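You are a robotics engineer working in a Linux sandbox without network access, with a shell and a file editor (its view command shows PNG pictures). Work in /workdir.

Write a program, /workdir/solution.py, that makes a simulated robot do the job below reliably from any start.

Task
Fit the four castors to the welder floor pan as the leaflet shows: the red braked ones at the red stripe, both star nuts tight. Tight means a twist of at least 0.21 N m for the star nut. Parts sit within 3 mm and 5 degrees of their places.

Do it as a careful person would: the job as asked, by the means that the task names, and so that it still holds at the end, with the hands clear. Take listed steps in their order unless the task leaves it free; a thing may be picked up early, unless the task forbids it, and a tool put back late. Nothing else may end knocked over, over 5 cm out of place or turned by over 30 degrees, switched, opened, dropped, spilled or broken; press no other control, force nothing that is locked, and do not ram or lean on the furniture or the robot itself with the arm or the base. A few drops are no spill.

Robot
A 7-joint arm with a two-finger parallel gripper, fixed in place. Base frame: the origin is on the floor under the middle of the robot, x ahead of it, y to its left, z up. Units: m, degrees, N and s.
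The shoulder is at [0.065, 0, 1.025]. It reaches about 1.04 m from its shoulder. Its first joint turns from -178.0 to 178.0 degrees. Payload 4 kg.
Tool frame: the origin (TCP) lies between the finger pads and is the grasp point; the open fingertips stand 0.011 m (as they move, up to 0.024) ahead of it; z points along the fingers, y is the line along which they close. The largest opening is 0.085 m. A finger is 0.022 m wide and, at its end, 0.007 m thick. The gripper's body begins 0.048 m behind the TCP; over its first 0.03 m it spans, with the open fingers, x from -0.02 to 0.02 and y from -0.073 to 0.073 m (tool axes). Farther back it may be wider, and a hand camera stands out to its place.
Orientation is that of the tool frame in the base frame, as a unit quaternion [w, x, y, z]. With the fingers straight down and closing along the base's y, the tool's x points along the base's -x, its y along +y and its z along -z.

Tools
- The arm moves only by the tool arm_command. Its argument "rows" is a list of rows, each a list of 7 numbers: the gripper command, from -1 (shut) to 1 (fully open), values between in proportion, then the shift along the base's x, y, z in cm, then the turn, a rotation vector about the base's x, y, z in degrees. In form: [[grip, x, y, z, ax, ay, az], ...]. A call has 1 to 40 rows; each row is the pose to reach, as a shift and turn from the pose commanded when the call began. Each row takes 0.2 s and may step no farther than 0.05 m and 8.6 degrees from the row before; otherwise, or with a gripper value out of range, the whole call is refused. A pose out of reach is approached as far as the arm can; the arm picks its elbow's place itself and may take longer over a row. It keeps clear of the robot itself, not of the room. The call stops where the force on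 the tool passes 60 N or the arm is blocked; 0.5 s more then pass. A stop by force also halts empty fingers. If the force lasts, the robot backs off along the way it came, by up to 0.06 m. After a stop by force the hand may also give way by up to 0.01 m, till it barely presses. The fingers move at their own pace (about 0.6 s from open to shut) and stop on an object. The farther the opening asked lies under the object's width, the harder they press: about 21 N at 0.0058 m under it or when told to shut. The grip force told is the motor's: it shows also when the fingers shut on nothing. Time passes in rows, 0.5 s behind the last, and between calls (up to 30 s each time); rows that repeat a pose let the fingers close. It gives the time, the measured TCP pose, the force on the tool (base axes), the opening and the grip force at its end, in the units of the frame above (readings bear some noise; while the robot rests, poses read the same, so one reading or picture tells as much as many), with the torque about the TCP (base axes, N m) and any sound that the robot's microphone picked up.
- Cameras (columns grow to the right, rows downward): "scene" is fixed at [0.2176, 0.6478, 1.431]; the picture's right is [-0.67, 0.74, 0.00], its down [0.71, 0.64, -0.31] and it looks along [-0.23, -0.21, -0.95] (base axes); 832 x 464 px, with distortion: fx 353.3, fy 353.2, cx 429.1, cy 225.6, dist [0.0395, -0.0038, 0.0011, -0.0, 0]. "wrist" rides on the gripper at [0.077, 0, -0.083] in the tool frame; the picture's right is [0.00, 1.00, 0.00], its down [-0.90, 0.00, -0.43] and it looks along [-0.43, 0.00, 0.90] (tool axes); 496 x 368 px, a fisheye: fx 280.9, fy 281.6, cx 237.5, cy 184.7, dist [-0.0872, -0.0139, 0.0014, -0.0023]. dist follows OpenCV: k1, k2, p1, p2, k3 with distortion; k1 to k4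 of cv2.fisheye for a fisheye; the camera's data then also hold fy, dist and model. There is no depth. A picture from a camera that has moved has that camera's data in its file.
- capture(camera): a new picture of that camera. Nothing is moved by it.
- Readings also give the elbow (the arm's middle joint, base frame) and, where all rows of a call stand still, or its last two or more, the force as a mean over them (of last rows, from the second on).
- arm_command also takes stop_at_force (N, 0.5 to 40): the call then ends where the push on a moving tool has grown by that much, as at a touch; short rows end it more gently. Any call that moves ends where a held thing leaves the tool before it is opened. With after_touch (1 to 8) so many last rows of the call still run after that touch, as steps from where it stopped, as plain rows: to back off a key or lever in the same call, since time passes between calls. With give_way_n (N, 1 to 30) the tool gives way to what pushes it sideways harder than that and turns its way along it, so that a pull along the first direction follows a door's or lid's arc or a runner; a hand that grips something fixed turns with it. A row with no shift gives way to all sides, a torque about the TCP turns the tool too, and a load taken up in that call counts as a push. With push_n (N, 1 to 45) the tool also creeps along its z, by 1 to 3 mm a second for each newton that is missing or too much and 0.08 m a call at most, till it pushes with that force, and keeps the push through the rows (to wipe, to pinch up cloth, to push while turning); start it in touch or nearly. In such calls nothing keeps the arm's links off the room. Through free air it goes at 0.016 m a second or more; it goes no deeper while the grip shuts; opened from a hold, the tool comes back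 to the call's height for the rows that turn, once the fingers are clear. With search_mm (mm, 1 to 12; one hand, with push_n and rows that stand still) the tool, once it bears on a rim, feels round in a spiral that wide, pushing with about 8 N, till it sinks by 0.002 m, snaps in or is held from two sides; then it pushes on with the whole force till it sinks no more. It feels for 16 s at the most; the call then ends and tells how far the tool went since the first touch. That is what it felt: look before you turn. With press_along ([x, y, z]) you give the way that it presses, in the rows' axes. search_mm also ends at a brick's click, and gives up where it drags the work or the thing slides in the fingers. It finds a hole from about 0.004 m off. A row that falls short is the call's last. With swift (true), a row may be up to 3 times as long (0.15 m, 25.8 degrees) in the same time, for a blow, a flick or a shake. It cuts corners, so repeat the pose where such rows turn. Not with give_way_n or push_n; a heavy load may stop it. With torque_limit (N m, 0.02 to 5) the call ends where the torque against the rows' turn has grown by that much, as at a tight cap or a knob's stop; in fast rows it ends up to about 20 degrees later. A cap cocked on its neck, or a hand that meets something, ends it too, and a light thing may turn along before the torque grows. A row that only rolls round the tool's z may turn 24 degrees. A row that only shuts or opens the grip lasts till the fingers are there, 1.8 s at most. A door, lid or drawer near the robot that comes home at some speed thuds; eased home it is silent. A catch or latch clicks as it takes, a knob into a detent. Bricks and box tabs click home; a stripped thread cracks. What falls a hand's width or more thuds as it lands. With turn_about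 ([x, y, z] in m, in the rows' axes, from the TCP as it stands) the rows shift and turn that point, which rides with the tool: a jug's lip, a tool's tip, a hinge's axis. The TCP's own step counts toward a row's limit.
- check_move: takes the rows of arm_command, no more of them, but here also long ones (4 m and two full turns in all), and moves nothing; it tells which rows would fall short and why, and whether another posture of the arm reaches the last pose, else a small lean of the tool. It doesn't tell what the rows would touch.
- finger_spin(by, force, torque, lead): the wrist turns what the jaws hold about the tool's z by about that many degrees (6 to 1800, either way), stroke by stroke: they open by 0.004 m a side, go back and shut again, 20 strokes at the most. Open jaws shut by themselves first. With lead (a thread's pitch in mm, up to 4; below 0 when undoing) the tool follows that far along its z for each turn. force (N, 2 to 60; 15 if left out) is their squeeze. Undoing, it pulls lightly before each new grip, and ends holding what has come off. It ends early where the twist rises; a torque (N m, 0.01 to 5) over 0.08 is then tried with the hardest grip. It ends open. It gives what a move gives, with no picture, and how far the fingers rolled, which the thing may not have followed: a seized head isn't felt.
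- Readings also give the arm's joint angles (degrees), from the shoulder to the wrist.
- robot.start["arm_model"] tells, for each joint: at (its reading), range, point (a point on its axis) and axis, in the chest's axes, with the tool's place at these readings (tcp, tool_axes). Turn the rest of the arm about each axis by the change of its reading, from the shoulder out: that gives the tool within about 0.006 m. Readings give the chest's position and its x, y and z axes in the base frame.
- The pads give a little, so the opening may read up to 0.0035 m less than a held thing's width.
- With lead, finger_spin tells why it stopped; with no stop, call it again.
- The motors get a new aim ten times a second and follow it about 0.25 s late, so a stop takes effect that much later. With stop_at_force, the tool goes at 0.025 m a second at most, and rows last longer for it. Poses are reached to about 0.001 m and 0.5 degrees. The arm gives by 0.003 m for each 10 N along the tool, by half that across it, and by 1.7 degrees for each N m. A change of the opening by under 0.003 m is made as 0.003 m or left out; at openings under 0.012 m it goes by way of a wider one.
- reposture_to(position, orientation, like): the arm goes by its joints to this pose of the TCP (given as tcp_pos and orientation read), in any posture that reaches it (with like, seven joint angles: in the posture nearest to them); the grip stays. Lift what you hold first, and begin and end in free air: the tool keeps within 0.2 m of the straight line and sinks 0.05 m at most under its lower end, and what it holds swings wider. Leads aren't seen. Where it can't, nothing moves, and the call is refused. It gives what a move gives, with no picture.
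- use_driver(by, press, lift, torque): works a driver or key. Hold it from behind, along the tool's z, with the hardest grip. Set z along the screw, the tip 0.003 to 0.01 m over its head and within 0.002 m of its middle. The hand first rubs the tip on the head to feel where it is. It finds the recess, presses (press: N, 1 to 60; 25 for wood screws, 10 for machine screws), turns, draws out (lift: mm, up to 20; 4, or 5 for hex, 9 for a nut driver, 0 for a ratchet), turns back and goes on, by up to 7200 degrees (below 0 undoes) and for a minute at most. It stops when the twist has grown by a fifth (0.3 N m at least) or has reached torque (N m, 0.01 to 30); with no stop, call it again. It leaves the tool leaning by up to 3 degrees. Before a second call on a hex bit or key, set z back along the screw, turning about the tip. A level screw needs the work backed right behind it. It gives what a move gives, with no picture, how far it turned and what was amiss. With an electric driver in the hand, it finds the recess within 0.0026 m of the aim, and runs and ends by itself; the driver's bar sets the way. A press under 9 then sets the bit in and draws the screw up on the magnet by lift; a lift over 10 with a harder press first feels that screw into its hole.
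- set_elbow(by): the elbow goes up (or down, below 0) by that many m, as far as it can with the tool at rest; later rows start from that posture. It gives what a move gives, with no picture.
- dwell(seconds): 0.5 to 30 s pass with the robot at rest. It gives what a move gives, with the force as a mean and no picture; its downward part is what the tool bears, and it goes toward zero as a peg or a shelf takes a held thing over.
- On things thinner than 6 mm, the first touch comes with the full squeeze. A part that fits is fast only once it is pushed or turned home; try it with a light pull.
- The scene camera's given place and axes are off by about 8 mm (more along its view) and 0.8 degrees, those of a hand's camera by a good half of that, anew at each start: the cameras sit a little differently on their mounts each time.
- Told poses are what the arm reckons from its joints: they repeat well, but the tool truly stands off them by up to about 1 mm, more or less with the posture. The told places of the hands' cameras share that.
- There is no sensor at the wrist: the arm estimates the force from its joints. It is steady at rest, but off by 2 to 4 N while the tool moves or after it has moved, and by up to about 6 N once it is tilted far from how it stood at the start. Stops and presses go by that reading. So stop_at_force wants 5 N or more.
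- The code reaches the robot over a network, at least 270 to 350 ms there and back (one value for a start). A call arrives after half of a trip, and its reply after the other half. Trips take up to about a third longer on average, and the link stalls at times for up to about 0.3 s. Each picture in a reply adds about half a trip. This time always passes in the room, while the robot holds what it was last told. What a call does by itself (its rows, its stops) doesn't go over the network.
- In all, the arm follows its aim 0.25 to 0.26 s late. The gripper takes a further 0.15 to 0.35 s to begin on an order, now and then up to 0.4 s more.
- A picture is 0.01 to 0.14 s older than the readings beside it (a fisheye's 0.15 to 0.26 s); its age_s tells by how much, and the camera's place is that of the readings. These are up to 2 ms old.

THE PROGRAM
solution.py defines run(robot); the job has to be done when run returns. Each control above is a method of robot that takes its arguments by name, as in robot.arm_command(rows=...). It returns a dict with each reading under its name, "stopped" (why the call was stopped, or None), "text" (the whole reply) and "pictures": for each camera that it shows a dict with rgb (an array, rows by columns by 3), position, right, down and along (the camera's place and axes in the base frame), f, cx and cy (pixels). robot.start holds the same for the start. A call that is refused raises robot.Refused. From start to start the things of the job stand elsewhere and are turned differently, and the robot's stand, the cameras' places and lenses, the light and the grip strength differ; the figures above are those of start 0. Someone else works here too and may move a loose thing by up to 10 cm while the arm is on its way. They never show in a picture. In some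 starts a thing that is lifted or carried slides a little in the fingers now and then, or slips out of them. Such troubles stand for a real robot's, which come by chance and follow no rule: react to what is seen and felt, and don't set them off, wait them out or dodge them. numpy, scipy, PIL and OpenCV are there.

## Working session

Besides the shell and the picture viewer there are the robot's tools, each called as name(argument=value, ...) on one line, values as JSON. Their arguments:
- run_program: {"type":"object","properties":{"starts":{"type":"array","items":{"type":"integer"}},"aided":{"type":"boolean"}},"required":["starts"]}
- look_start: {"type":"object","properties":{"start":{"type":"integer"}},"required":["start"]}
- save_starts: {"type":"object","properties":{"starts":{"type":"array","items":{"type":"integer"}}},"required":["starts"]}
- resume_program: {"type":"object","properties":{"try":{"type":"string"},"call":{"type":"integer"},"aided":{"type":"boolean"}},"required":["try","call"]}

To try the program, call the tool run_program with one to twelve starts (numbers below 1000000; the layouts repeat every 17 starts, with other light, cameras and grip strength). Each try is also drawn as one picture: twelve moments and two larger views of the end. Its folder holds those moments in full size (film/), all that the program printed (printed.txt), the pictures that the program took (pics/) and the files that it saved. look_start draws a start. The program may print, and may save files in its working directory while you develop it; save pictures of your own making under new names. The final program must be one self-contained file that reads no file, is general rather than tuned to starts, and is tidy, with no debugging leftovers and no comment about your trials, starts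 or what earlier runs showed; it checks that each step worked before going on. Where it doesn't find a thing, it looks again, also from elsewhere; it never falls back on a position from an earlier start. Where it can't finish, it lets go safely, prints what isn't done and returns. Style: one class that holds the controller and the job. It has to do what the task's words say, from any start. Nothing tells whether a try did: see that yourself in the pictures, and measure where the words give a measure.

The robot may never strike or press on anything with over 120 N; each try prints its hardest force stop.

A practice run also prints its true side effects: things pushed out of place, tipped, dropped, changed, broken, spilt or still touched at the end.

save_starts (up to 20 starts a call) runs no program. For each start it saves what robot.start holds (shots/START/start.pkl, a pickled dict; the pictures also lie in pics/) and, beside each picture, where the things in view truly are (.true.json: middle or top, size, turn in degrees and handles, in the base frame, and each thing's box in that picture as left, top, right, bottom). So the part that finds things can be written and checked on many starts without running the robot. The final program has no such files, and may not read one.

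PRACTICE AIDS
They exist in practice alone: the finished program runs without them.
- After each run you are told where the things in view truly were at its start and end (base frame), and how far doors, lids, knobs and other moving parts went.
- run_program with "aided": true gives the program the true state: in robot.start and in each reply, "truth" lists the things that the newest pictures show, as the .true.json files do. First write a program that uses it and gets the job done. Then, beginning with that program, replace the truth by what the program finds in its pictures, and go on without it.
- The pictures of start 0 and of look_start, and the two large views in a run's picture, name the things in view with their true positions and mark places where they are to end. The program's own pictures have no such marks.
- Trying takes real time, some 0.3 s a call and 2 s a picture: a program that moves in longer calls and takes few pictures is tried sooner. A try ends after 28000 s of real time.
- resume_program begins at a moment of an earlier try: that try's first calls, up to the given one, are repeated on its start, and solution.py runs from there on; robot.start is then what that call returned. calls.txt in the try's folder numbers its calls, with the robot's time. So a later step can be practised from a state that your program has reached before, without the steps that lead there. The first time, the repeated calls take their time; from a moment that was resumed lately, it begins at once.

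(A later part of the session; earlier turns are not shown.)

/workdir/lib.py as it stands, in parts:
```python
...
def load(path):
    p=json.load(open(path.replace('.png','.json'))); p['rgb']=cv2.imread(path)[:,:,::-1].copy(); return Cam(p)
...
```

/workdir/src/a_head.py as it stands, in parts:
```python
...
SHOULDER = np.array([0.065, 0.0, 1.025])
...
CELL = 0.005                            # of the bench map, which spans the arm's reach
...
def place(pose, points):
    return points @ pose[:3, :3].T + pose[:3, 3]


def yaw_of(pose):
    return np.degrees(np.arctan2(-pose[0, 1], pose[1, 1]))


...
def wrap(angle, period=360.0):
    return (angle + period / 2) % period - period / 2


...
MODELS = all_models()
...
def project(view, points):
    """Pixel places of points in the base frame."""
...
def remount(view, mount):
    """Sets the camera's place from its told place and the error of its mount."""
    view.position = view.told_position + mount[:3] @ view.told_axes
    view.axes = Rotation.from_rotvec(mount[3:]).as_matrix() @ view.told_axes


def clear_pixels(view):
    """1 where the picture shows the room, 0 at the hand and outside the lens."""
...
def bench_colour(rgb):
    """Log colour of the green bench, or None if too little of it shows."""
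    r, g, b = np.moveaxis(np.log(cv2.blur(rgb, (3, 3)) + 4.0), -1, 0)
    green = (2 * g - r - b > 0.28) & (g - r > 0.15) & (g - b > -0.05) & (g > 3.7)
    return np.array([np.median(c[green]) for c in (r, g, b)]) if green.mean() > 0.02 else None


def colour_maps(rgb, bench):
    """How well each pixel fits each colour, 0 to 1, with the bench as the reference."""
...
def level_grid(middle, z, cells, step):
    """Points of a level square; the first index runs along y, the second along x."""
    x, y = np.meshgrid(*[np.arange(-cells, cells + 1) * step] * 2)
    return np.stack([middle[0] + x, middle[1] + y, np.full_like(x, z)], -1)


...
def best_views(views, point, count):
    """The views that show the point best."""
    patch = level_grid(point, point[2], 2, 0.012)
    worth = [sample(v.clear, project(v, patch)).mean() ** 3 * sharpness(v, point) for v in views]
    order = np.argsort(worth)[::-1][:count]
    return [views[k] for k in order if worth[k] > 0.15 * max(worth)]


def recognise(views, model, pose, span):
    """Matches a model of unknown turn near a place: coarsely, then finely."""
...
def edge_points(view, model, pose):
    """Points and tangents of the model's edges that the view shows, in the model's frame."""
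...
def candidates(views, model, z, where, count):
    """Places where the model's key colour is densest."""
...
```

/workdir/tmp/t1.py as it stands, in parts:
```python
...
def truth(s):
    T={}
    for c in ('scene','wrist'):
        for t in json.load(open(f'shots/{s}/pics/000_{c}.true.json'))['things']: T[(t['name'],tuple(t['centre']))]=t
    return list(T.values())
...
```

```bash
cd /workdir && ls && cat src/a_head.py
```

```text
base.py
lib.py
pics
runs
shots
solution.py
src
start0
tmp
"""Fits four castors to the welder floor pan, in the order of the leaflet.

Braked castors (at the red stripe), plain castors, clamp bars, washers, star nuts.
Things are found by matching solid models to colour maps and measured by fitting their
edges in the wrist camera, whose mount is first calibrated on the pan's markings.
Lengths are in m (shapes of parts in mm), angles in degrees, poses are 4 x 4 matrices.
"""
import itertools
from types import SimpleNamespace

import cv2
import numpy as np
from scipy import ndimage
from scipy.optimize import least_squares
from scipy.spatial.transform import Rotation

MM = 0.001
UP = np.array([0.0, 0.0, 1.0])

SHOULDER = np.array([0.065, 0.0, 1.025])
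HAND_LENGTH = 0.3095                    # wrist centre to TCP
WRIST_RANGE = (0.265, 0.722)            # usable distance of the wrist from the shoulder
CAMERA_IN_TOOL = np.array([0.077, 0.0, -0.083])
CAMERA_SLANT = 25.6
FULL_OPENING = 0.085
BENCH_GUESS = 0.73                      # replaced by the measured height
CELL = 0.005                            # of the bench map, which spans the arm's reach
MAP_HALF = 1.1

PAN_TOP, STUD_TOP = 0.020, 0.053        # above the pan's foot
STUD_X, SEAT_Y = 0.092, 0.0675          # the stripe is at the pan's -x end
PLATE, BOSS, WASHER, NUT = 0.0025, 0.017, 0.002, 0.013
REST_TOP, REST_SPAN = 0.015, 0.029
PITCH = 1.25                            # mm


# ---------------------------------------------------------------- geometry

def frame(position=(0, 0, 0), yaw=0.0, pitch=0.0, roll=0.0):
    pose = np.eye(4)
    pose[:3, :3] = Rotation.from_euler("ZYX", [yaw, pitch, roll], degrees=True).as_matrix()
    pose[:3, 3] = position
    return pose


def tool_frame(position, heading, lean=0.0):
    """Fingers down, camera behind the heading; lean tips the wrist towards the heading."""
    return frame(position, heading, 180.0 + lean)


def shifted(pose, by):
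    return frame(by) @ pose


def place(pose, points):
    return points @ pose[:3, :3].T + pose[:3, 3]


def yaw_of(pose):
    return np.degrees(np.arctan2(-pose[0, 1], pose[1, 1]))


def lean_of(tool):
    return np.degrees(np.arctan2(tool[2, 0], -tool[2, 2]))


def tilt_of(pose):
    return np.degrees(np.arccos(np.clip(pose[2, 2], -1, 1)))


def wrap(angle, period=360.0):
    return (angle + period / 2) % period - period / 2


def direction(angle):
    return np.array([np.cos(np.radians(angle)), np.sin(np.radians(angle)), 0.0])


def azimuth(position):
    return np.degrees(np.arctan2(position[1] - SHOULDER[1], position[0] - SHOULDER[0]))


def radius(position):
    return np.hypot(position[0] - SHOULDER[0], position[1] - SHOULDER[1])


def apart(one, other):
    return np.linalg.norm(one[:2, 3] - other[:2, 3])


def ramp(value, zero, one):
    return np.clip((value - zero) / (one - zero), 0, 1)


def fingertip(opening):
    """How far the fingertips stand ahead of the TCP."""
    return 0.057 * np.sqrt(1 - (opening / 0.114 - 0.103) ** 2) - 0.0327


# ---------------------------------------------------------------- shapes (given in mm)

def box(xs, ys, zs):
    return np.array(list(itertools.product(xs, ys, zs)), float) * MM


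def lattice(xs, ys, zs, step=8):
    return box(*(np.linspace(a, b, int(np.ceil((b - a) / step)) + 1) for a, b in (xs, ys, zs)))


def drum(size, zs, x=0, y=0):
    turn = np.radians(np.arange(0, 360, 18))
    return np.array([(x + size * np.cos(a), y + size * np.sin(a), z) for a in turn for z in zs]) * MM


def axle_drum(size, ys):
    return drum(size, ys, 14, 41)[:, [0, 2, 1]]


def rim(size, zs, x=0, y=0, inward=False, count=32):
    """Edge samples round a circle: x, y, outward normal, lower and upper height."""
    turn = np.arange(count) * 2 * np.pi / count
    sign = -1 if inward else 1
    return np.array([((x + size * np.cos(a)) * MM, (y + size * np.sin(a)) * MM,
                      sign * np.cos(a), sign * np.sin(a), zs[0] * MM, zs[1] * MM) for a in turn])


def border(xs, ys, zs, step, corner):
    """Edge samples along a rectangle, without its corners."""
    def along(a, b):
        count = max(1, int((b - a - 2 * corner) / step))
        return a + corner + (np.arange(count) + 0.5) * (b - a - 2 * corner) / count
    rows = [(x, y, 0, n) for y, n in zip(ys, (-1, 1)) for x in along(*xs)]
    rows += [(x, y, n, 0) for x, n in zip(xs, (-1, 1)) for y in along(*ys)]
    return np.array([(x * MM, y * MM, nx, ny, zs[0] * MM, zs[1] * MM) for x, y, nx, ny in rows])


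def castor_model(body, tyre, pedal):
    """x runs along the trail, from the middle of the plate's underside."""
    corners = list(itertools.product((-20, 20), repeat=2))
    plate = np.vstack([drum(5, (0, PLATE / MM), x, y) for x, y in corners])
    pieces = [(body, plate), (body, drum(18, (3, 11)))]
    pieces += [(body, box((20, 48), (-9.5, 9.5), (10, 13)))] * pedal
    legs = [np.vstack([box((-12, 14), ys, (11,)), axle_drum(7, ys)]) for ys in ((-14, -11), (11, 14))]
    pieces += [("any", leg) for leg in legs]
    pieces += [(tyre, np.vstack([axle_drum(23.5, (-10, 10)), axle_drum(25, (-4, 4))]))]
    for side, leg in zip((-1, 1), legs):
        pieces += [("any", axle_drum(15, (10 * side,)), (0, side, 0)), ("any", leg, (0, side, 0))]
    edges = [border((-25, 25), (-25, 25), (0, PLATE / MM), 1.2, 5)]
    edges += [rim(3, (0, PLATE / MM), x, y, inward=True, count=14) for x, y in corners]
    edges += [rim(5, (0, PLATE / MM), x, y, count=24)[[k + 2, k + 3, k + 4]]
              for (x, y), k in zip(corners, (12, 6, 18, 0))]
    return SimpleNamespace(pieces=pieces, edges=np.vstack(edges), key=tyre, middle=0.035, key_z=0.048,
                           blob=0.018, period=360, height=0.066)


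def all_models():
    stripe, slot_x = ((-57.95, -34.92), (-95.07, 95.07)), (-9.2, 46.48)
    slots = [(slot_x, (13.34 * k - 0.94, 13.34 * k + 3.62)) for k in range(-4, 5)]
    top = (PAN_TOP / MM,) * 2
    pan = SimpleNamespace(
        pieces=[("grey", box((-130, 130), (-100, 100), (0, top[0]))), ("red", box(*stripe, top))]
        + [("any", box(slot_x, (-55, 58), top))],
        edges=np.vstack([border((-130, 130), (-100, 100), (0, top[0]), 6, 3), border(*stripe, top, 4, 2)]
                        + [border(*slot, top, 7, 2) for slot in slots]),
        key="red", middle=PAN_TOP, key_z=PAN_TOP, blob=0.02, period=360, height=PAN_TOP)
    bar = SimpleNamespace(
        pieces=[("yellow", box((-45.5, 45.5), (-11, 11), (0, 4))), ("yellow", drum(13, (0, 17))),
                ("dark", drum(3.6, (17,)))],
        edges=np.vstack([border((-45.5, 45.5), (-11, 11), (0, 4), 1.5, 1), rim(4.3, (17, 17), inward=True),
                         rim(13, (17, 17))]),
        key="yellow", middle=0.006, key_z=0.008, blob=0.022, period=180, height=BOSS)
    rest = SimpleNamespace(
        pieces=[("wood", box((-50, 50), (-22, 22), (0, 5)))]
        + [("wood", box((x - 6, x + 6), (-22, 22), (5, 15))) for x in (-29, 29)]
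        + [("any", drum(13, (16,), x)) for x in (-29, 29)],
        edges=border((-50, 50), (-22, 22), (0, 5), 2, 1),
        key="wood", middle=0.006, key_z=0.006, blob=0.03, period=180, height=REST_TOP)
    washer = SimpleNamespace(
        pieces=[("grey", drum(12, (0, 2))), ("open", drum(3.8, (1,)))],
        edges=np.vstack([rim(12, (0, 2), count=64), rim(4.4, (0, 2), inward=True, count=24)]),
        key="grey", middle=0.001, key_z=0.002, blob=0.018, period=0, height=WASHER)
    nut = SimpleNamespace(
        pieces=[("dark", drum(13.4, (0, 13))), ("brass", drum(6.3, (13,))), ("any", drum(4.6, (13,)))],
        edges=rim(6.5, (13, 13), count=48),
        key="dark", middle=0.010, key_z=0.009, blob=0.022, period=0, height=NUT)
    return {"pan": pan, "braked castor": castor_model("grey", "red", True),
            "plain castor": castor_model("dark", "dark", False), "clamp bar": bar,
            "washer rest": rest, "washer": washer, "star nut": nut}


MODELS = all_models()


def hand_boxes(opening):
    """The hand as boxes (x, y and z ranges in the tool frame, mm), the finger pads first."""
    half, tip = opening / MM / 2, fingertip(opening) / MM
    boxes = []
    for side in (-1, 1):
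        boxes.insert(0, ((-11, 11), sorted((side * half, side * (half + 8))), (tip - 38, tip)))
        boxes.append(((-11, 11), sorted((side * half, side * (half + 15))), (tip - 40, tip - 18)))
        boxes.append(((-19, 19), sorted((side * half, side * (half + 33))), (-75, tip - 36)))
    return boxes + [((-20, 20), (-45, 45), (-78, -48))]


def hand_points(opening):
    upper = [((-58, 40), (-40, 40), (-115, -75)), ((62, 98), (-22, 22), (-105, -75)),
             ((-45, 80), (-45, 45), (-160, -125)), ((-45, 45), (-45, 45), (-310, -200))]
    return np.vstack([lattice(*b) for b in hand_boxes(opening)] + [lattice(*b, step=22) for b in upper])


# ---------------------------------------------------------------- pictures

def project(view, points):
    """Pixel places of points in the base frame."""
    seen = (points - view.position) @ view.axes.T
    x, y, z = seen[..., 0], seen[..., 1], seen[..., 2]
    k = view.dist
    if view.fisheye:
        r = np.hypot(x, y) + 1e-12
        angle = np.minimum(np.arctan2(r, z), 1.3)
        scale = angle * np.polyval([k[3], k[2], k[1], k[0], 1], angle ** 2) / r
        x, y = x * scale, y * scale
    else:
        x, y = np.clip(x / np.maximum(z, 1e-3), -2.2, 2.2), np.clip(y / np.maximum(z, 1e-3), -2.2, 2.2)
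        r2 = x * x + y * y
        scale = np.polyval([k[4], k[1], k[0], 1], r2)
        x, y = (x * scale + 2 * k[2] * x * y + k[3] * (r2 + 2 * x * x),
                y * scale + k[2] * (r2 + 2 * y * y) + 2 * k[3] * x * y)
    return np.stack([view.focal[0] * x + view.centre[0], view.focal[1] * y + view.centre[1]], -1)


def sample(image, pixels, how=cv2.INTER_LINEAR):
    pixels = pixels.astype(np.float32)
    return cv2.remap(image, pixels[..., 0], pixels[..., 1], how)


def remount(view, mount):
    """Sets the camera's place from its told place and the error of its mount."""
    view.position = view.told_position + mount[:3] @ view.told_axes
    view.axes = Rotation.from_rotvec(mount[3:]).as_matrix() @ view.told_axes


def clear_pixels(view):
    """1 where the picture shows the room, 0 at the hand and outside the lens."""
    clear = np.ones(view.rgb.shape[:2], np.uint8)
    if view.fisheye:
        rows, columns = np.indices(clear.shape)
        clear[np.hypot(columns - view.centre[0], rows - view.centre[1]) > 0.88 * view.focal[0]] = 0
        for ranges in hand_boxes(view.opening):
            pixels = project(view, place(view.tool, lattice(*ranges)))
            cv2.fillConvexPoly(clear, cv2.convexHull(np.rint(pixels).astype(np.int32)), 0)
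    return cv2.erode(clear, np.ones((5, 5), np.uint8), borderValue=0).astype(np.float32)


def bench_colour(rgb):
    """Log colour of the green bench, or None if too little of it shows."""
    r, g, b = np.moveaxis(np.log(cv2.blur(rgb, (3, 3)) + 4.0), -1, 0)
    green = (2 * g - r - b > 0.28) & (g - r > 0.15) & (g - b > -0.05) & (g > 3.7)
    return np.array([np.median(c[green]) for c in (r, g, b)]) if green.mean() > 0.02 else None


def colour_maps(rgb, bench):
    """How well each pixel fits each colour, 0 to 1, with the bench as the reference."""
    logs = np.log(cv2.GaussianBlur(rgb.astype(np.float32), (0, 0), 0.6) + 4) - np.float32(bench + [0.31, 0, 0.13])
    r, g, b = np.moveaxis(logs, -1, 0)
    green = ramp(g - r, 0.12, 0.2) * ramp(g - b, -0.03, 0.04) * ramp(g - b, 0.5, 0.35) * ramp(g, -1.0, -0.7)
    light = logs.max(-1) - cv2.blur(green * g, (61, 61)) / (cv2.blur(green, (61, 61)) + 0.02)
    dark = ramp(light, -0.3, -0.6) * (1 - green)
    red = ramp(r - g, 0.35, 0.65) * ramp(g - b, 0.7, 0.45)
    yellow = ramp(g - b, 0.45, 0.7) * ramp(r - g, 0.6, 0.4)
    grey = (1 - green) * ramp(light, -0.75, -0.45) * ramp(r - b, 0.25, 0.12)
    wood = ramp(r - b, 0.15, 0.27) * ramp(g - b, 0.6, 0.42) * ramp(r - g, 0.45, 0.3) * ramp(g - b, 0.05, 0.13)
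    brass = ramp(r - b, 0.1, 0.35) * ramp(r - g, 0.6, 0.4) * ramp(light, -0.9, -0.6)
    return {"green": green, "dark": dark * (1 - red), "red": red, "yellow": yellow, "grey": grey, "wood": wood,
            "brass": brass, "open": (1 - grey) * ramp(light, -1.2, -0.8)}


def level_grid(middle, z, cells, step):
    """Points of a level square; the first index runs along y, the second along x."""
    x, y = np.meshgrid(*[np.arange(-cells, cells + 1) * step] * 2)
    return np.stack([middle[0] + x, middle[1] + y, np.full_like(x, z)], -1)


def sharpness(view, points):
    """The weight of a view at these points: pixels per area of a level surface."""
    rays = view.position - points
    return view.focal[0] ** 2 * np.maximum(rays[..., 2], 0) / np.linalg.norm(rays, axis=-1) ** 3


def draw(view, model, pose, z, cells, step):
    """The model's pieces as the view would show them on a level grid round the pose."""
    canvas = np.zeros((2 * cells + 1,) * 2, np.uint8)
    for number, (_, points, *facing) in enumerate(model.pieces, 1):
        if facing and (pose[:3, :3] @ facing[0]) @ (view.position - pose[:3, 3]) < 0.015:
            continue
        rays = place(pose, points) - view.position
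        flat = view.position[:2] + rays[:, :2] * ((z - view.position[2]) / rays[:, 2:]) - pose[:2, 3]
        outline = cv2.convexHull(np.rint((flat / step + cells) * 16).astype(np.int32))
        cv2.fillConvexPoly(canvas, outline, number, shift=4)
    return canvas


def match(views, model, poses, span, step):
    """The best of the poses, each shifted by up to span, and how well it fits (up to 1)."""
    names = [piece[0] for piece in model.pieces]
    colours = sorted(set(names) - {"any"})
    slots = np.array([-1] + [colours.index(n) if n != "any" else -1 for n in names])
    middle, slack = poses[0][:3, 3], int(round(span / step))
    z = middle[2] + model.middle
    extent = max(np.hypot(*piece[1][:, :2].T).max() for piece in model.pieces)
    cells = int((1.1 * extent + 0.8 * model.height) / step) + 4
    grid = level_grid(middle, z, cells + slack, step)
    halo = np.ones((2 * max(2, int(0.003 / step)) + 1,) * 2, np.uint8)
    layers = []
    for view in views:
        pixels = project(view, grid)
        clear = sample(view.clear, pixels)
        maps = [sample(view.maps[c], pixels) for c in colours]
        own = np.max([m for c, m in zip(colours, maps) if c == names[0] or c == model.key], 0)
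        signed = np.dstack([(2 * m - 1) * clear for m in maps + [1 - own]])
        layers.append((view, signed, clear, sharpness(view, middle)))
    best = (-1.0, poses[0])
    for pose in poses:
        total, seen = 0.0, 0.0
        for view, signed, clear, weight in layers:
            canvas = draw(view, model, pose, z, cells, step)
            parts = [slots[canvas] == k for k in range(len(colours))]
            parts.append((cv2.dilate(canvas, halo) > 0) & (canvas == 0))
            shares = np.array([p.sum() for p in parts]) + 1.0
            template = np.dstack(parts).astype(np.float32) / np.float32(np.sqrt(shares) * np.sqrt(shares).sum())
            total = total + weight * cv2.matchTemplate(signed, template, cv2.TM_CCORR)
            seen = seen + weight * cv2.matchTemplate(clear, template.sum(-1), cv2.TM_CCORR)
        scores = total / np.maximum(seen, 0.5 * max(layer[3] for layer in layers))
        row, column = np.unravel_index(np.argmax(scores), scores.shape)
        if scores[row, column] > best[0]:
            best = (float(scores[row, column]), shifted(pose, [(column - slack) * step, (row - slack) * step, 0]))
    return best


def turns_of(pose, angles):
    return [frame(pose[:3, 3], angle) @ shifted(pose, -pose[:3, 3]) for angle in angles]


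def best_views(views, point, count):
    """The views that show the point best."""
    patch = level_grid(point, point[2], 2, 0.012)
    worth = [sample(v.clear, project(v, patch)).mean() ** 3 * sharpness(v, point) for v in views]
    order = np.argsort(worth)[::-1][:count]
    return [views[k] for k in order if worth[k] > 0.15 * max(worth)]


def recognise(views, model, pose, span):
    """Matches a model of unknown turn near a place: coarsely, then finely."""
    step = model.blob / 9 if model.period else 0.001
    if model is MODELS["pan"]:
        step = 0.005
    _, pose = match(views, model, turns_of(pose, np.arange(0, model.period or 1, 10)), span, step)
    return match(views, model, turns_of(pose, np.arange(-8, 9, 2) if model.period else [0]), 3 * step, step / 2)


def edge_points(view, model, pose):
    """Points and tangents of the model's edges that the view shows, in the model's frame."""
    x, y, nx, ny, low, high = model.edges.T
    eye = place(np.linalg.inv(pose), view.position)
    facing = nx * (eye[0] - x) + ny * (eye[1] - y) > 0
    points = np.c_[x, y, np.where(facing, low, high)]
    return points, np.c_[-ny, nx, 0 * x], np.c_[nx, ny, 0 * x]


def find_edges(view, model, pose, span, hidden):
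    """For each edge sample, the nearest strong colour step across it, within span pixels."""
    points, tangents, normals = edge_points(view, model, pose)
    pixels = project(view, place(pose, points))
    along = project(view, place(pose, points + 1e-4 * tangents)) - pixels
    along /= np.linalg.norm(along, axis=1, keepdims=True)
    across = np.c_[-along[:, 1], along[:, 0]]
    offsets = np.arange(-span - 1.25, span + 1.3, 0.25)
    line = pixels[:, None] + across[:, None] * offsets[None, :, None]
    profile = sum(sample(view.tones, line + k * along[:, None], cv2.INTER_CUBIC) for k in (-0.8, 0, 0.8)) / 3
    steps = np.linalg.norm(profile[:, 6:] - profile[:, :-6], axis=-1)
    offsets = offsets[3:-3]
    peak = np.argmax((steps * np.exp(-0.5 * (offsets / (1.2 * span)) ** 2))[:, 2:-2], 1) + 2
    before, at, after = (steps[np.arange(len(peak)), peak + k] for k in (-2, 0, 2))
    bend = np.minimum(before - 2 * at + after, -1e-6)
    offset = offsets[peak] + 0.5 * np.clip(0.5 * (before - after) / bend, -1, 1)
    shown = sample(view.clear, line).min(1) > 0.5
    for probe in (points + 0.0012 * normals, points + 0.0002 * normals):
        shown &= sample(hidden, project(view, place(pose, probe))[None])[0] < 0.5
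    good = shown & (at > 0.07) & (at >= before) & (at >= after)
    return SimpleNamespace(view=view, points=points[good], across=across[good], shown=shown.sum(),
                           pixels=(pixels + across * offset[:, None])[good],
                           weights=ramp(at[good], 0.0, 0.25))


def edge_errors(found, pose):
    return ((project(found.view, place(pose, found.points)) - found.pixels) * found.across).sum(1) * found.weights


def cover(view, pieces):
    """1 where the view shows any of the given point sets' hulls."""
    canvas = np.zeros(view.rgb.shape[:2], np.uint8)
    for points in pieces:
        cv2.fillConvexPoly(canvas, cv2.convexHull(np.rint(project(view, points)).astype(np.int32)), 1)
    return canvas.astype(np.float32)


def solids(model, pose):
    return [place(pose, piece[1]) for piece in model.pieces]


def nudged(pose, change):
    """The pose moved (m) and turned (radians) in its own axes."""
    step = frame(change[:3])
    step[:3, :3] = Rotation.from_rotvec(change[3:]).as_matrix()
    return pose @ step


def fit(views, model, pose, spread, others=(), spans=(4, 2.5, 1.5, 1.2)):
    """Fits a model's edges; spread is the doubt about x, y, z (mm) and the three turns (degrees).

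    Gives the pose, the share of the edge samples in view that agree with it, and their number."""
    spread = np.r_[np.multiply(spread[:3], MM), np.radians(spread[3:])]
    change = np.zeros(6)
    for span in spans:
        now = nudged(pose, change * spread)
        own = solids(model, now)[1:] if model.height > 0.05 else []
        found = [find_edges(v, model, now, span, cover(v, own + list(others))) for v in views]

        def errors(values):
            tried = nudged(pose, values * spread)
            pixels = np.concatenate([edge_errors(f, tried) for f in found]) / (0.3 * span)
            return np.r_[0.5 * np.sign(pixels) * np.sqrt(np.log1p(pixels ** 2)), values]
        change = least_squares(errors, change, diff_step=None, x_scale=1.0, max_nfev=25).x
    pose = nudged(pose, change * spread)
    agreeing = sum((np.abs(edge_errors(f, pose) / f.weights) < 0.7).sum() for f in found)
    return pose, agreeing / max(1, sum(f.shown for f in found)), agreeing


def make_view(picture, tool, opening, mount, bench):
    u, _, v = np.linalg.svd(np.array([picture["right"], picture["down"], picture["along"]], float))
    view = SimpleNamespace(
        rgb=picture["rgb"], tool=tool, opening=opening, told_axes=u @ v,
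        told_position=np.array(picture["position"], float), fisheye=picture.get("model") == "fisheye",
        focal=(picture["f"], picture.get("fy", picture["f"])), centre=(picture["cx"], picture["cy"]),
        dist=np.array(picture.get("dist", np.zeros(5)), float))
    remount(view, mount)
    view.clear = clear_pixels(view)
    view.maps = colour_maps(view.rgb, bench)
    r, g, b = np.moveaxis(np.sqrt((view.rgb + 4.0) / np.exp(bench)), -1, 0)
    view.tones = np.dstack([(r + g + b) / 3, 1.3 * (r - g), 1.3 * (b - g)]).astype(np.float32)
    return view


def mosaic(views, colour, z):
    """A colour's map over the whole bench at height z, each view weighted by its sharpness."""
    grid = level_grid(SHOULDER, z, int(MAP_HALF / CELL), CELL)
    total, seen = 0.0, 1e-6
    for view in views:
        pixels = project(view, grid)
        weight = sample(view.clear, pixels) * sharpness(view, grid) ** 2
        total, seen = total + weight * sample(view.maps[colour], pixels), seen + weight
    return grid, (total / seen).astype(np.float32)


def candidates(views, model, z, where, count):
    """Places where the model's key colour is densest."""
    grid, share = mosaic(views, model.key, z + model.key_z)
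    size = model.blob / CELL
    dense = cv2.GaussianBlur(share, (0, 0), 0.4 * size) - 0.8 * cv2.GaussianBlur(share, (0, 0), 2.0 * size)
    peaks = (dense == ndimage.maximum_filter(dense, 7)) & (dense > 0.15) & where
    order = np.argsort(dense[peaks])[::-1][:count]
    return [frame([x, y, z]) for x, y, _ in grid[peaks][order]]
```

```bash
cd /workdir && cat src/b_ctrl.py && tail -30 solution.py && cat lib.py && cat tmp/t1.py
```

```text
# ---------------------------------------------------------------- the arm's reach

def wrist_of(tool):
    return tool[:3, 3] - HAND_LENGTH * tool[:3, 2]


def stretch(tool):
    return np.linalg.norm(wrist_of(tool) - SHOULDER)


def twist_of(tool):
    """About the last joint's angle: 0 with the camera on the far side of the hand."""
    return wrap(yaw_of(tool) - azimuth(wrist_of(tool)) + 180)


def drawn_in(tool, limit=0.69):
    """The pose, moved along the line from the shoulder until it is well within reach."""
    outward = direction(azimuth(tool[:3, 3]))
    for _ in range(80):
        if stretch(tool) > limit:
            tool = shifted(tool, -0.005 * outward)
        elif stretch(tool) < WRIST_RANGE[0] + 0.03:
            tool = shifted(tool, 0.005 * outward)
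    return tool


def aimed(point, distance, twist, lean):
    """A tool pose from which the wrist camera looks at the point."""
    tool = tool_frame(point, azimuth(point) + twist - 180, lean)
    axis = tool[:3, :3] @ [-np.sin(np.radians(CAMERA_SLANT)), 0, np.cos(np.radians(CAMERA_SLANT))]
    return drawn_in(shifted(tool, -distance * axis - tool[:3, :3] @ CAMERA_IN_TOOL))


class Setback(Exception):
    """A step did not work and may be tried again."""


class CastorFitter:
    def __init__(self, robot):
        self.robot = robot
        self.mount = np.zeros(6)
        self.bench = BENCH_GUESS
        self.tints = {}
        self.views = []
        self.pan = None
        self.note(robot.start)
        self.width = self.opening

    # ------------------------------------------------------------ moving

    def note(self, reply):
        self.reply = reply
        w, x, y, z = reply["orientation"]
        self.tool = frame(reply["tcp_pos"])
        self.tool[:3, :3] = Rotation.from_quat([x, y, z, w]).as_matrix()
        self.opening = reply["opening"]
        self.force = np.array(reply["ft_force"])

    def rows(self, poses):
        grip = float(np.clip(2 * self.width / FULL_OPENING - 1, -1, 1))
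        turns = [Rotation.from_matrix(p[:3, :3] @ self.tool[:3, :3].T).as_rotvec(degrees=True) for p in poses]
        return [[grip, *map(float, 100 * (p[:3, 3] - self.tool[:3, 3])), *map(float, t)]
                for p, t in zip(poses, turns)]

    def send(self, poses, **options):
        self.note(self.robot.arm_command(rows=self.rows(poses), **options))

    def turn_to(self, target):
        """The turn about the vertical that takes the hand to the target within the wrist's range."""
        joint = self.reply["joint angles"][6]
        now = joint + wrap(twist_of(self.tool) - joint)
        change = twist_of(target) - now
        if abs(wrap(change)) < 30:
            change = wrap(change)
        return change + wrap(azimuth(wrist_of(target)) - azimuth(wrist_of(self.tool)))

    def line(self, target, turn, pace):
        start, lean = self.tool[:3, 3], lean_of(self.tool)
        shift, tip = target[:3, 3] - start, lean_of(target) - lean
        count = int(np.ceil(max(np.linalg.norm(shift) / pace, np.hypot(turn, tip) / 7.5, 1)))
        return [tool_frame(start + shift * k, yaw_of(self.tool) + turn * k, lean + tip * k)
                for k in np.arange(1, count + 1) / count]

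    def move(self, target, pace=0.04, rest=0, **options):
        """A straight move; pace is the step per row, rest the number of still rows at its end."""
        while True:
            turn = self.turn_to(target)
            poses = self.line(target, turn, pace)
            poses += [target] * rest
            count = min(40, 12 if abs(turn) > 110 else 40)
            self.send(poses[:count], **options)
            aim = poses[:count][-1]
            if self.reply["stopped"] or np.linalg.norm(aim[:3, 3] - self.tool[:3, 3]) > 0.008:
                return False
            if abs(wrap(yaw_of(aim) - yaw_of(self.tool))) > 4:
                return False
            if count >= len(poses):
                return True
            self.raise_elbow()

    def raise_elbow(self):
        """Long turns swing the elbow sideways, towards the wall; this brings it back up."""
        side = direction(azimuth(wrist_of(self.tool)) + 90)
        if abs((np.array(self.reply["elbow"]) - SHOULDER) @ side) > 0.08:
            self.note(self.robot.set_elbow(by=0.3))

    def settle(self, target, tolerance=0.00025):
        for _ in range(3):
            if np.linalg.norm(target[:3, 3] - self.tool[:3, 3]) < tolerance:
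                break
            self.move(target, rest=1)

    def jaws(self, width):
        self.width = width
        self.send([self.tool])

    # ------------------------------------------------------------ looking

    def view_of(self, camera, picture):
        tint = bench_colour(picture["rgb"])
        if tint is not None or camera not in self.tints:
            self.tints[camera] = tint if tint is not None else np.log([80.0, 115.0, 100.0])
        mount = self.mount if camera == "wrist" else np.zeros(6)
        return make_view(picture, self.tool, self.opening, mount, self.tints[camera])

    def look(self, camera="wrist"):
        return self.view_of(camera, self.robot.capture(camera=camera)["pictures"][camera])

    def look_from(self, tool):
        self.move(tool, rest=1)
        self.raise_elbow()
        return self.look()

    def spot_pan(self, views):
        grid = level_grid(SHOULDER, 0, int(MAP_HALF / CELL), CELL)
        distance = np.linalg.norm(grid[..., :2] - SHOULDER[:2], axis=-1)
        for guess in candidates(views, MODELS["pan"], self.bench, (distance > 0.25) & (distance < 0.95), 10):
            score, pose = recognise(best_views(views, guess[:3, 3], 2), MODELS["pan"], guess, 0.12)
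            if score > 0.72:
                return pose
        return None

    def calibrate(self, views):
        """Finds the wrist camera's mounting error and the pan's pose from several views of the pan."""
        model, found = MODELS["pan"], []
        for view in views:
            score, pose = recognise([view], model, self.pan, 0.035)
            pose, share, _ = fit([view], model, pose, (5, 5, 8, 1, 1, 2), spans=(4, 3, 2, 1.5))
            if score > 0.6 and share > 0.6:
                found.append(find_edges(view, model, pose, 1.5, cover(view, [])))
        if len(found) < 3:
            raise Setback("the pan was not seen well enough to calibrate the camera")

        def errors(values):
            pose = frame(values[6:9], np.degrees(values[9]))
            for f in found:
                remount(f.view, values[:6])
            return np.concatenate([edge_errors(f, pose) for f in found] + [values[:6] / 0.01])
        values = np.r_[self.mount, self.pan[:3, 3], np.radians(yaw_of(self.pan))]
        for scale in (5.0, 0.5):
            values = least_squares(errors, values, loss="soft_l1", f_scale=scale, x_scale=1e-3).x
        self.mount, self.pan, self.bench = values[:6], frame(values[6:9], np.degrees(values[9])), values[8]
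        for view in views:
            remount(view, self.mount)
            view.clear = clear_pixels(view)

    def survey(self):
        self.pan = self.spot_pan([self.view_of("scene", self.robot.start["pictures"]["scene"])])
        middle = self.pan[:3, 3]
        views = [self.look_from(aimed(middle, distance, twist, lean)) for distance, twist, lean in (
            (0.30, 130, 5), (0.24, 60, 0), (0.38, 0, 25), (0.20, 0, 25), (0.24, -60, 0), (0.30, -130, 5))]
        self.calibrate(views)
        for side in (1, -1):
            point = middle + 0.2 * side * direction(azimuth(middle) + 90) - 0.07 * direction(azimuth(middle))
            views.append(self.look_from(aimed(point, 0.33, 0, 25)))
        self.views = views
            raise Setback("the pan was not seen well enough to calibrate the camera")

        def errors(values):
            pose = frame(values[6:9], np.degrees(values[9]))
            for f in found:
                remount(f.view, values[:6])
            return np.concatenate([edge_errors(f, pose) for f in found] + [values[:6] / 0.01])
        values = np.r_[self.mount, self.pan[:3, 3], np.radians(yaw_of(self.pan))]
        for scale in (5.0, 0.5):
            values = least_squares(errors, values, loss="soft_l1", f_scale=scale, x_scale=1e-3).x
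        self.mount, self.pan, self.bench = values[:6], frame(values[6:9], np.degrees(values[9])), values[8]
        for view in views:
            remount(view, self.mount)
            view.clear = clear_pixels(view)

    def survey(self):
        self.pan = self.spot_pan([self.view_of("scene", self.robot.start["pictures"]["scene"])])
        middle = self.pan[:3, 3]
        views = [self.look_from(aimed(middle, distance, twist, lean)) for distance, twist, lean in (
            (0.30, 130, 5), (0.24, 60, 0), (0.38, 0, 25), (0.20, 0, 25), (0.24, -60, 0), (0.30, -130, 5))]
        self.calibrate(views)
        for side in (1, -1):
            point = middle + 0.2 * side * direction(azimuth(middle) + 90) - 0.07 * direction(azimuth(middle))
            views.append(self.look_from(aimed(point, 0.33, 0, 25)))
        self.views = views
def run(robot):
    import pickle,time
    f=CastorFitter(robot); f.survey()
    print('mount',(f.mount*1000).round(1),'pan',f.pan[:3,3].round(4),round(yaw_of(f.pan),2),'cpu',round(time.process_time()))
    pickle.dump(dict(mount=f.mount,pan=f.pan,views=[{k:v for k,v in vars(w).items() if k not in('maps','tones','clear')} for w in f.views]),open('survey.pkl','wb'))
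import numpy as np, cv2, json, pickle
from scipy.spatial.transform import Rotation as Rot
class Cam:
    def __init__(s,p):
        s.rgb=p.get('rgb'); s.pos=np.array(p['position'],float)
        R=np.array([p['right'],p['down'],p['along']],float)
        u,_,v=np.linalg.svd(R); s.R=u@v
        s.fx=p['f']; s.fy=p.get('fy',p['f']); s.cx=p['cx']; s.cy=p['cy']; s.dist=np.array(p['dist'],float); s.fish=p['model']=='fisheye'
        s.K=np.array([[s.fx,0,s.cx],[0,s.fy,s.cy],[0,0,1]])
    def proj(s,P):
        P=np.asarray(P,float); q=(P-s.pos)@s.R.T
        x,y,z=q[...,0],q[...,1],q[...,2]
        if s.fish:
            r=np.hypot(x,y)+1e-12; t=np.arctan2(r,z); k=s.dist; t2=t*t
            d=t*(1+t2*(k[0]+t2*(k[1]+t2*(k[2]+t2*k[3]))))/r
            return np.stack([s.fx*x*d+s.cx,s.fy*y*d+s.cy],-1)
        x=x/z;y=y/z;r2=x*x+y*y;k1,k2,p1,p2,k3=s.dist
        g=1+r2*(k1+r2*(k2+r2*k3))
        return np.stack([s.fx*(x*g+2*p1*x*y+p2*(r2+2*x*x))+s.cx,s.fy*(y*g+p1*(r2+2*y*y)+2*p2*x*y)+s.cy],-1)
    def ray(s,uv):
        uv=np.asarray(uv,float).reshape(-1,1,2)
        n=cv2.fisheye.undistortPoints(uv,s.K,s.dist) if s.fish else cv2.undistortPoints(uv,s.K,s.dist)
        n=n.reshape(-1,2); d=np.c_[n,np.ones(len(n))]@s.R
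        return d/np.linalg.norm(d,axis=1,keepdims=True)
    def plane(s,uv,z):
        d=s.ray(uv); return s.pos+d*((z-s.pos[2])/d[:,2])[:,None]
    def ortho(s,c,z,half,res,yaw=0):
        n=int(round(2*half/res)); a=(np.arange(n)-(n-1)/2)*res
        X,Y=np.meshgrid(a,-a); cs,sn=np.cos(np.radians(yaw)),np.sin(np.radians(yaw))
        P=np.stack([c[0]+cs*X-sn*Y,c[1]+sn*X+cs*Y,np.full_like(X,z)],-1)
        uv=s.proj(P).astype(np.float32)
        return cv2.remap(s.rgb,uv[...,0],uv[...,1],cv2.INTER_CUBIC)
def load(path):
    p=json.load(open(path.replace('.png','.json'))); p['rgb']=cv2.imread(path)[:,:,::-1].copy(); return Cam(p)
def grid(l,c):
    l=list(l)
    while len(l)%c: l.append(np.zeros_like(l[0]))
    return np.vstack([np.hstack(l[i:i+c]) for i in range(0,len(l),c)])
def save(n,rgb): cv2.imwrite(n,np.ascontiguousarray(rgb[:,:,::-1]) if rgb.ndim==3 else rgb)
import sys,time; sys.path.insert(0,'src')
from a_head import *
import pickle,json
def truth(s):
    T={}
    for c in ('scene','wrist'):
        for t in json.load(open(f'shots/{s}/pics/000_{c}.true.json'))['things']: T[(t['name'],tuple(t['centre']))]=t
    return list(T.values())
if __name__=='__main__':
  for s in list(range(17))+[20,26]:
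    d=pickle.load(open(f'shots/{s}/start.pkl','rb')); p=d['pictures']['scene']
    t0=time.time(); v=make_view(p,None,0,np.zeros(6),bench_colour(p['rgb']))
    g=level_grid(SHOULDER,0,220,CELL); r=np.hypot(g[...,0]-.065,g[...,1]); m=MODELS['pan']
    res=[]
    for c in candidates([v],m,.73,(r>.25)&(r<.95),10):
        res.append(recognise([v],m,c,.12))
    res.sort(key=lambda a:-a[0]); t=[t for t in truth(s) if t['name']=='welder floor pan'][0]
    print(s,[round(a[0],2) for a in res],(1000*(res[0][1][:2,3]-t['centre'][:2])).round(),round(wrap(yaw_of(res[0][1])-t['yaw'])),round(time.time()-t0,1))
```

```bash
cd /workdir && cat shots/0/pics/000_scene.true.json | head -150; ls runs; ls runs/007_start0 runs/007_start0/*; cat runs/007_start0/printed.txt
```

```text
{"time_s": 0.0, "things": [{"name": "welder floor pan", "centre": [0.388, 0.551, 0.756], "size": [0.26, 0.2, 0.053], "yaw": -45.0, "tilt": 0, "foot_top_z": [0.73, 0.783], "box": [243, 321, 402, 455]}, {"name": "braked castor", "centre": [0.461, 0.359, 0.732], "size": [0.05, 0.05, 0.005], "yaw": 81.0, "tilt": 0, "foot_top_z": [0.73, 0.735], "box": [220, 320, 249, 348]}, {"name": "braked castor", "centre": [0.162, 0.685, 0.732], "size": [0.05, 0.05, 0.005], "yaw": 103.0, "tilt": 0, "foot_top_z": [0.73, 0.735], "box": [450, 319, 484, 355]}, {"name": "clamp bar", "centre": [0.06, 0.649, 0.739], "size": [0.026, 0.091, 0.017], "yaw": 19.0, "tilt": 0, "foot_top_z": [0.73, 0.747], "box": [463, 270, 510, 299]}, {"name": "wide washer", "centre": [0.267, 0.418, 0.746], "size": [0.024, 0.023, 0.002], "yaw": -42.0, "tilt": 0, "foot_top_z": [0.745, 0.747], "box": [321, 276, 334, 288]}, {"name": "plain castor", "centre": [0.255, 0.704, 0.732], "size": [0.05, 0.05, 0.005], "yaw": -146.0, "tilt": 0, "foot_top_z": [0.73, 0.735],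 "box": [427, 367, 457, 402]}, {"name": "plain castor", "centre": [0.578, 0.386, 0.732], "size": [0.05, 0.05, 0.005], "yaw": -19.0, "tilt": 0, "foot_top_z": [0.73, 0.735], "box": [166, 382, 203, 424]}, {"name": "clamp bar", "centre": [0.382, 0.256, 0.739], "size": [0.026, 0.091, 0.017], "yaw": -171.0, "tilt": 0, "foot_top_z": [0.73, 0.747], "box": [209, 254, 252, 289]}, {"name": "wide washer", "centre": [0.311, 0.38, 0.746], "size": [0.024, 0.023, 0.002], "yaw": -42.0, "tilt": 0, "foot_top_z": [0.745, 0.747], "box": [291, 278, 304, 292]}, {"name": "star nut", "centre": [0.12, 0.563, 0.736], "size": [0.028, 0.028, 0.013], "yaw": 61.0, "tilt": 0, "foot_top_z": [0.73, 0.743], "box": [427, 269, 441, 284]}, {"name": "star nut", "centre": [0.271, 0.324, 0.736], "size": [0.028, 0.028, 0.013], "yaw": -121.0, "tilt": 0, "foot_top_z": [0.73, 0.743], "box": [288, 245, 303, 260]}, {"name": "braked castor wheel", "centre": [0.159, 0.699, 0.771], "moves": "turns", "axis": [-0.97, -0.22, 0.0], "pivot": [0.159, 0.699, 0.771], "now": -0.0, "shut_open": [0.0, 360.0], "box": [463, 329, 491, 352]}, {"name": "braked castor fork", "centre": [0.161, 0.69, 0.752], "moves": "turns", "axis": [0.0, 0.0, 1.0], "pivot": [0.162, 0.685, 0.738], "now": 0.0, "shut_open": [0.0, 360.0], "box": [458, 326, 483, 350]}, {"name": "brass outlet guide", "centre": [0.017, 0.735, 0.746], "size": [0.037, 0.016, 0.032], "yaw": 45.0, "tilt": 0, "foot_top_z": [0.73, 0.762], "box": [531, 286, 545, 306]}, {"name": "braked castor pedal", "centre": [0.154, 0.719, 0.742], "moves": "turns", "axis": [0.97, 0.22, 0.0], "pivot": [0.157, 0.706, 0.743], "now": -0.0, "shut_open": [0.0, 24.0], "box": [478, 345, 494, 355]}, {"name": "washer rest", "centre": [0.289, 0.399, 0.737], "size": [0.1, 0.044, 0.015], "yaw": -42.0, "tilt": 0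, "foot_top_z": [0.73, 0.745], "box": [288, 271, 341, 298]}]}002_start1
003_start2
005_start12
006_start12
007_start0
007_start1
007_start10
007_start11
007_start2
007_start3
007_start4
007_start5
007_start6
007_start7
007_start8
007_start9
runs/007_start0/calls.txt
runs/007_start0/film.png
runs/007_start0/printed.txt
runs/007_start0/solution.py
runs/007_start0/survey.pkl

runs/007_start0:
calls.txt
film
film.png
pics
printed.txt
solution.py
survey.pkl

runs/007_start0/film:
00_0s.png
01_6s.png
02_6s.png
03_13s.png
04_19s.png
05_19s.png
06_24s.png
07_24s.png
08_34s.png
09_41s.png
10_41s.png
11_42s.png

runs/007_start0/pics:
000_scene.json
000_scene.png
000_wrist.json
000_wrist.png
003_wrist.json
003_wrist.png
005_wrist.json
005_wrist.png
008_wrist.json
008_wrist.png
010_wrist.json
010_wrist.png
013_wrist.json
013_wrist.png
017_wrist.json
017_wrist.png
021_wrist.json
021_wrist.png
024_wrist.json
024_wrist.png
mount [ 0.6  3.  -0.6 -6.1 -1.4 -7.3] pan [0.3908 0.55   0.7311] -45.93 cpu 10
```

View /workdir/start0/pics/000_scene.png

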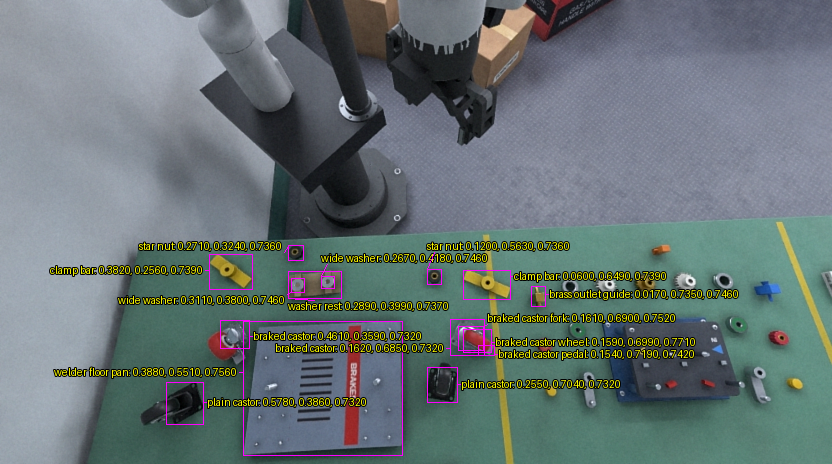

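```bash
cd /workdir && cat > tmp/off.py <<'EOF'
import sys,time; sys.path.insert(0,'/workdir/src'); sys.path.insert(0,'/workdir'); sys.path.insert(0,'/workdir/tmp')
from a_head import *
import pickle,json
from t1 import truth
from lib import grid as tile, save
def revive(d,mount):
    v=SimpleNamespace(**d); b=bench_colour(v.rgb)
    if b is None: b=np.log([80.,115,100])
    remount(v,mount); v.clear=clear_pixels(v); v.maps=colour_maps(v.rgb,b)
    r,g,bb=np.moveaxis(np.sqrt((v.rgb+4.0)/np.exp(b)),-1,0)
    v.tones=np.dstack([(r+g+bb)/3,1.3*(r-g),1.3*(bb-g)]).astype(np.float32)
    return v
def survey(s,run='007'):
    d=pickle.load(open(f'/workdir/runs/{run}_start{s}/survey.pkl','rb'))
    return d['mount'],d['pan'],[revive(w,d['mount']) for w in d['views']]
def overlay(v,model,pose,scale=3,half=None,col=(255,0,255)):
    im=cv2.resize(v.rgb,None,fx=scale,fy=scale,interpolation=cv2.INTER_CUBIC)
    p,_,_=edge_points(v,model,pose); px=(project(v,place(pose,p))+.5)*scale-.5
    for x,y in px: cv2.circle(im,(int(round(x)),int(round(y))),1,col,-1) if half is None else cv2.circle(im,(int(round(x)),int(round(y))),0,col,-1)
    if half:
        c=px.mean(0); im=cv2.getRectSubPix(im,(2*half,2*half),(float(round(c[0]))-.5,float(round(c[1]))-.5))
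    return im
EOF
cat > tmp/t2.py <<'EOF'
from off import *
for s in range(12):
    mount,pan,views=survey(s); T=truth(s)
    g=level_grid(SHOULDER,0,220,CELL); loc=place(np.linalg.inv(pan),g)
    where=(np.abs(loc[...,0])<.42)&(np.abs(loc[...,1])<.35)&~((np.abs(loc[...,0])<.13)&(np.abs(loc[...,1])<.1))
    print('start',s)
    for name in ('braked castor','plain castor','clamp bar','washer rest','star nut'):
        m=MODELS[name]; t0=time.time(); out=[]
        for c in candidates(views,m,pan[2,3],where,7):
            sc,p=recognise(best_views(views,c[:3,3]+[0,0,m.middle],3),m,c,0.03 if m.height>.05 else .016)
            tt=[t for t in T if t['name']==name and np.hypot(*(p[:2,3]-t['centre'][:2]))<.02]
            if tt:
                t=tt[0]; e=1000*(p[:2,3]-t['centre'][:2]); out.append('*%.2f(%.0f,%.0f,%.0f)'%(sc,e[0],e[1],wrap(yaw_of(p)-t['yaw']+(90 if name=='clamp bar' else 0),m.period) if m.period else 0))
            else: out.append('%.2f'%sc)
        print('  ',name[:8],' '.join(out),'t%.1f'%(time.time()-t0))
EOF
cd tmp && cd .. && PYTHONPATH=tmp python tmp/t2.py
```

```text
Traceback (most recent call last):
  File "/workdir/tmp/t2.py", line 1, in <module>
    from off import *
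  File "/workdir/tmp/off.py", line 2, in <module>
    from a_head import *
  File "/workdir/src/a_head.py", line 11, in <module>
    import cv2
ModuleNotFoundError: No module named 'cv2'
```

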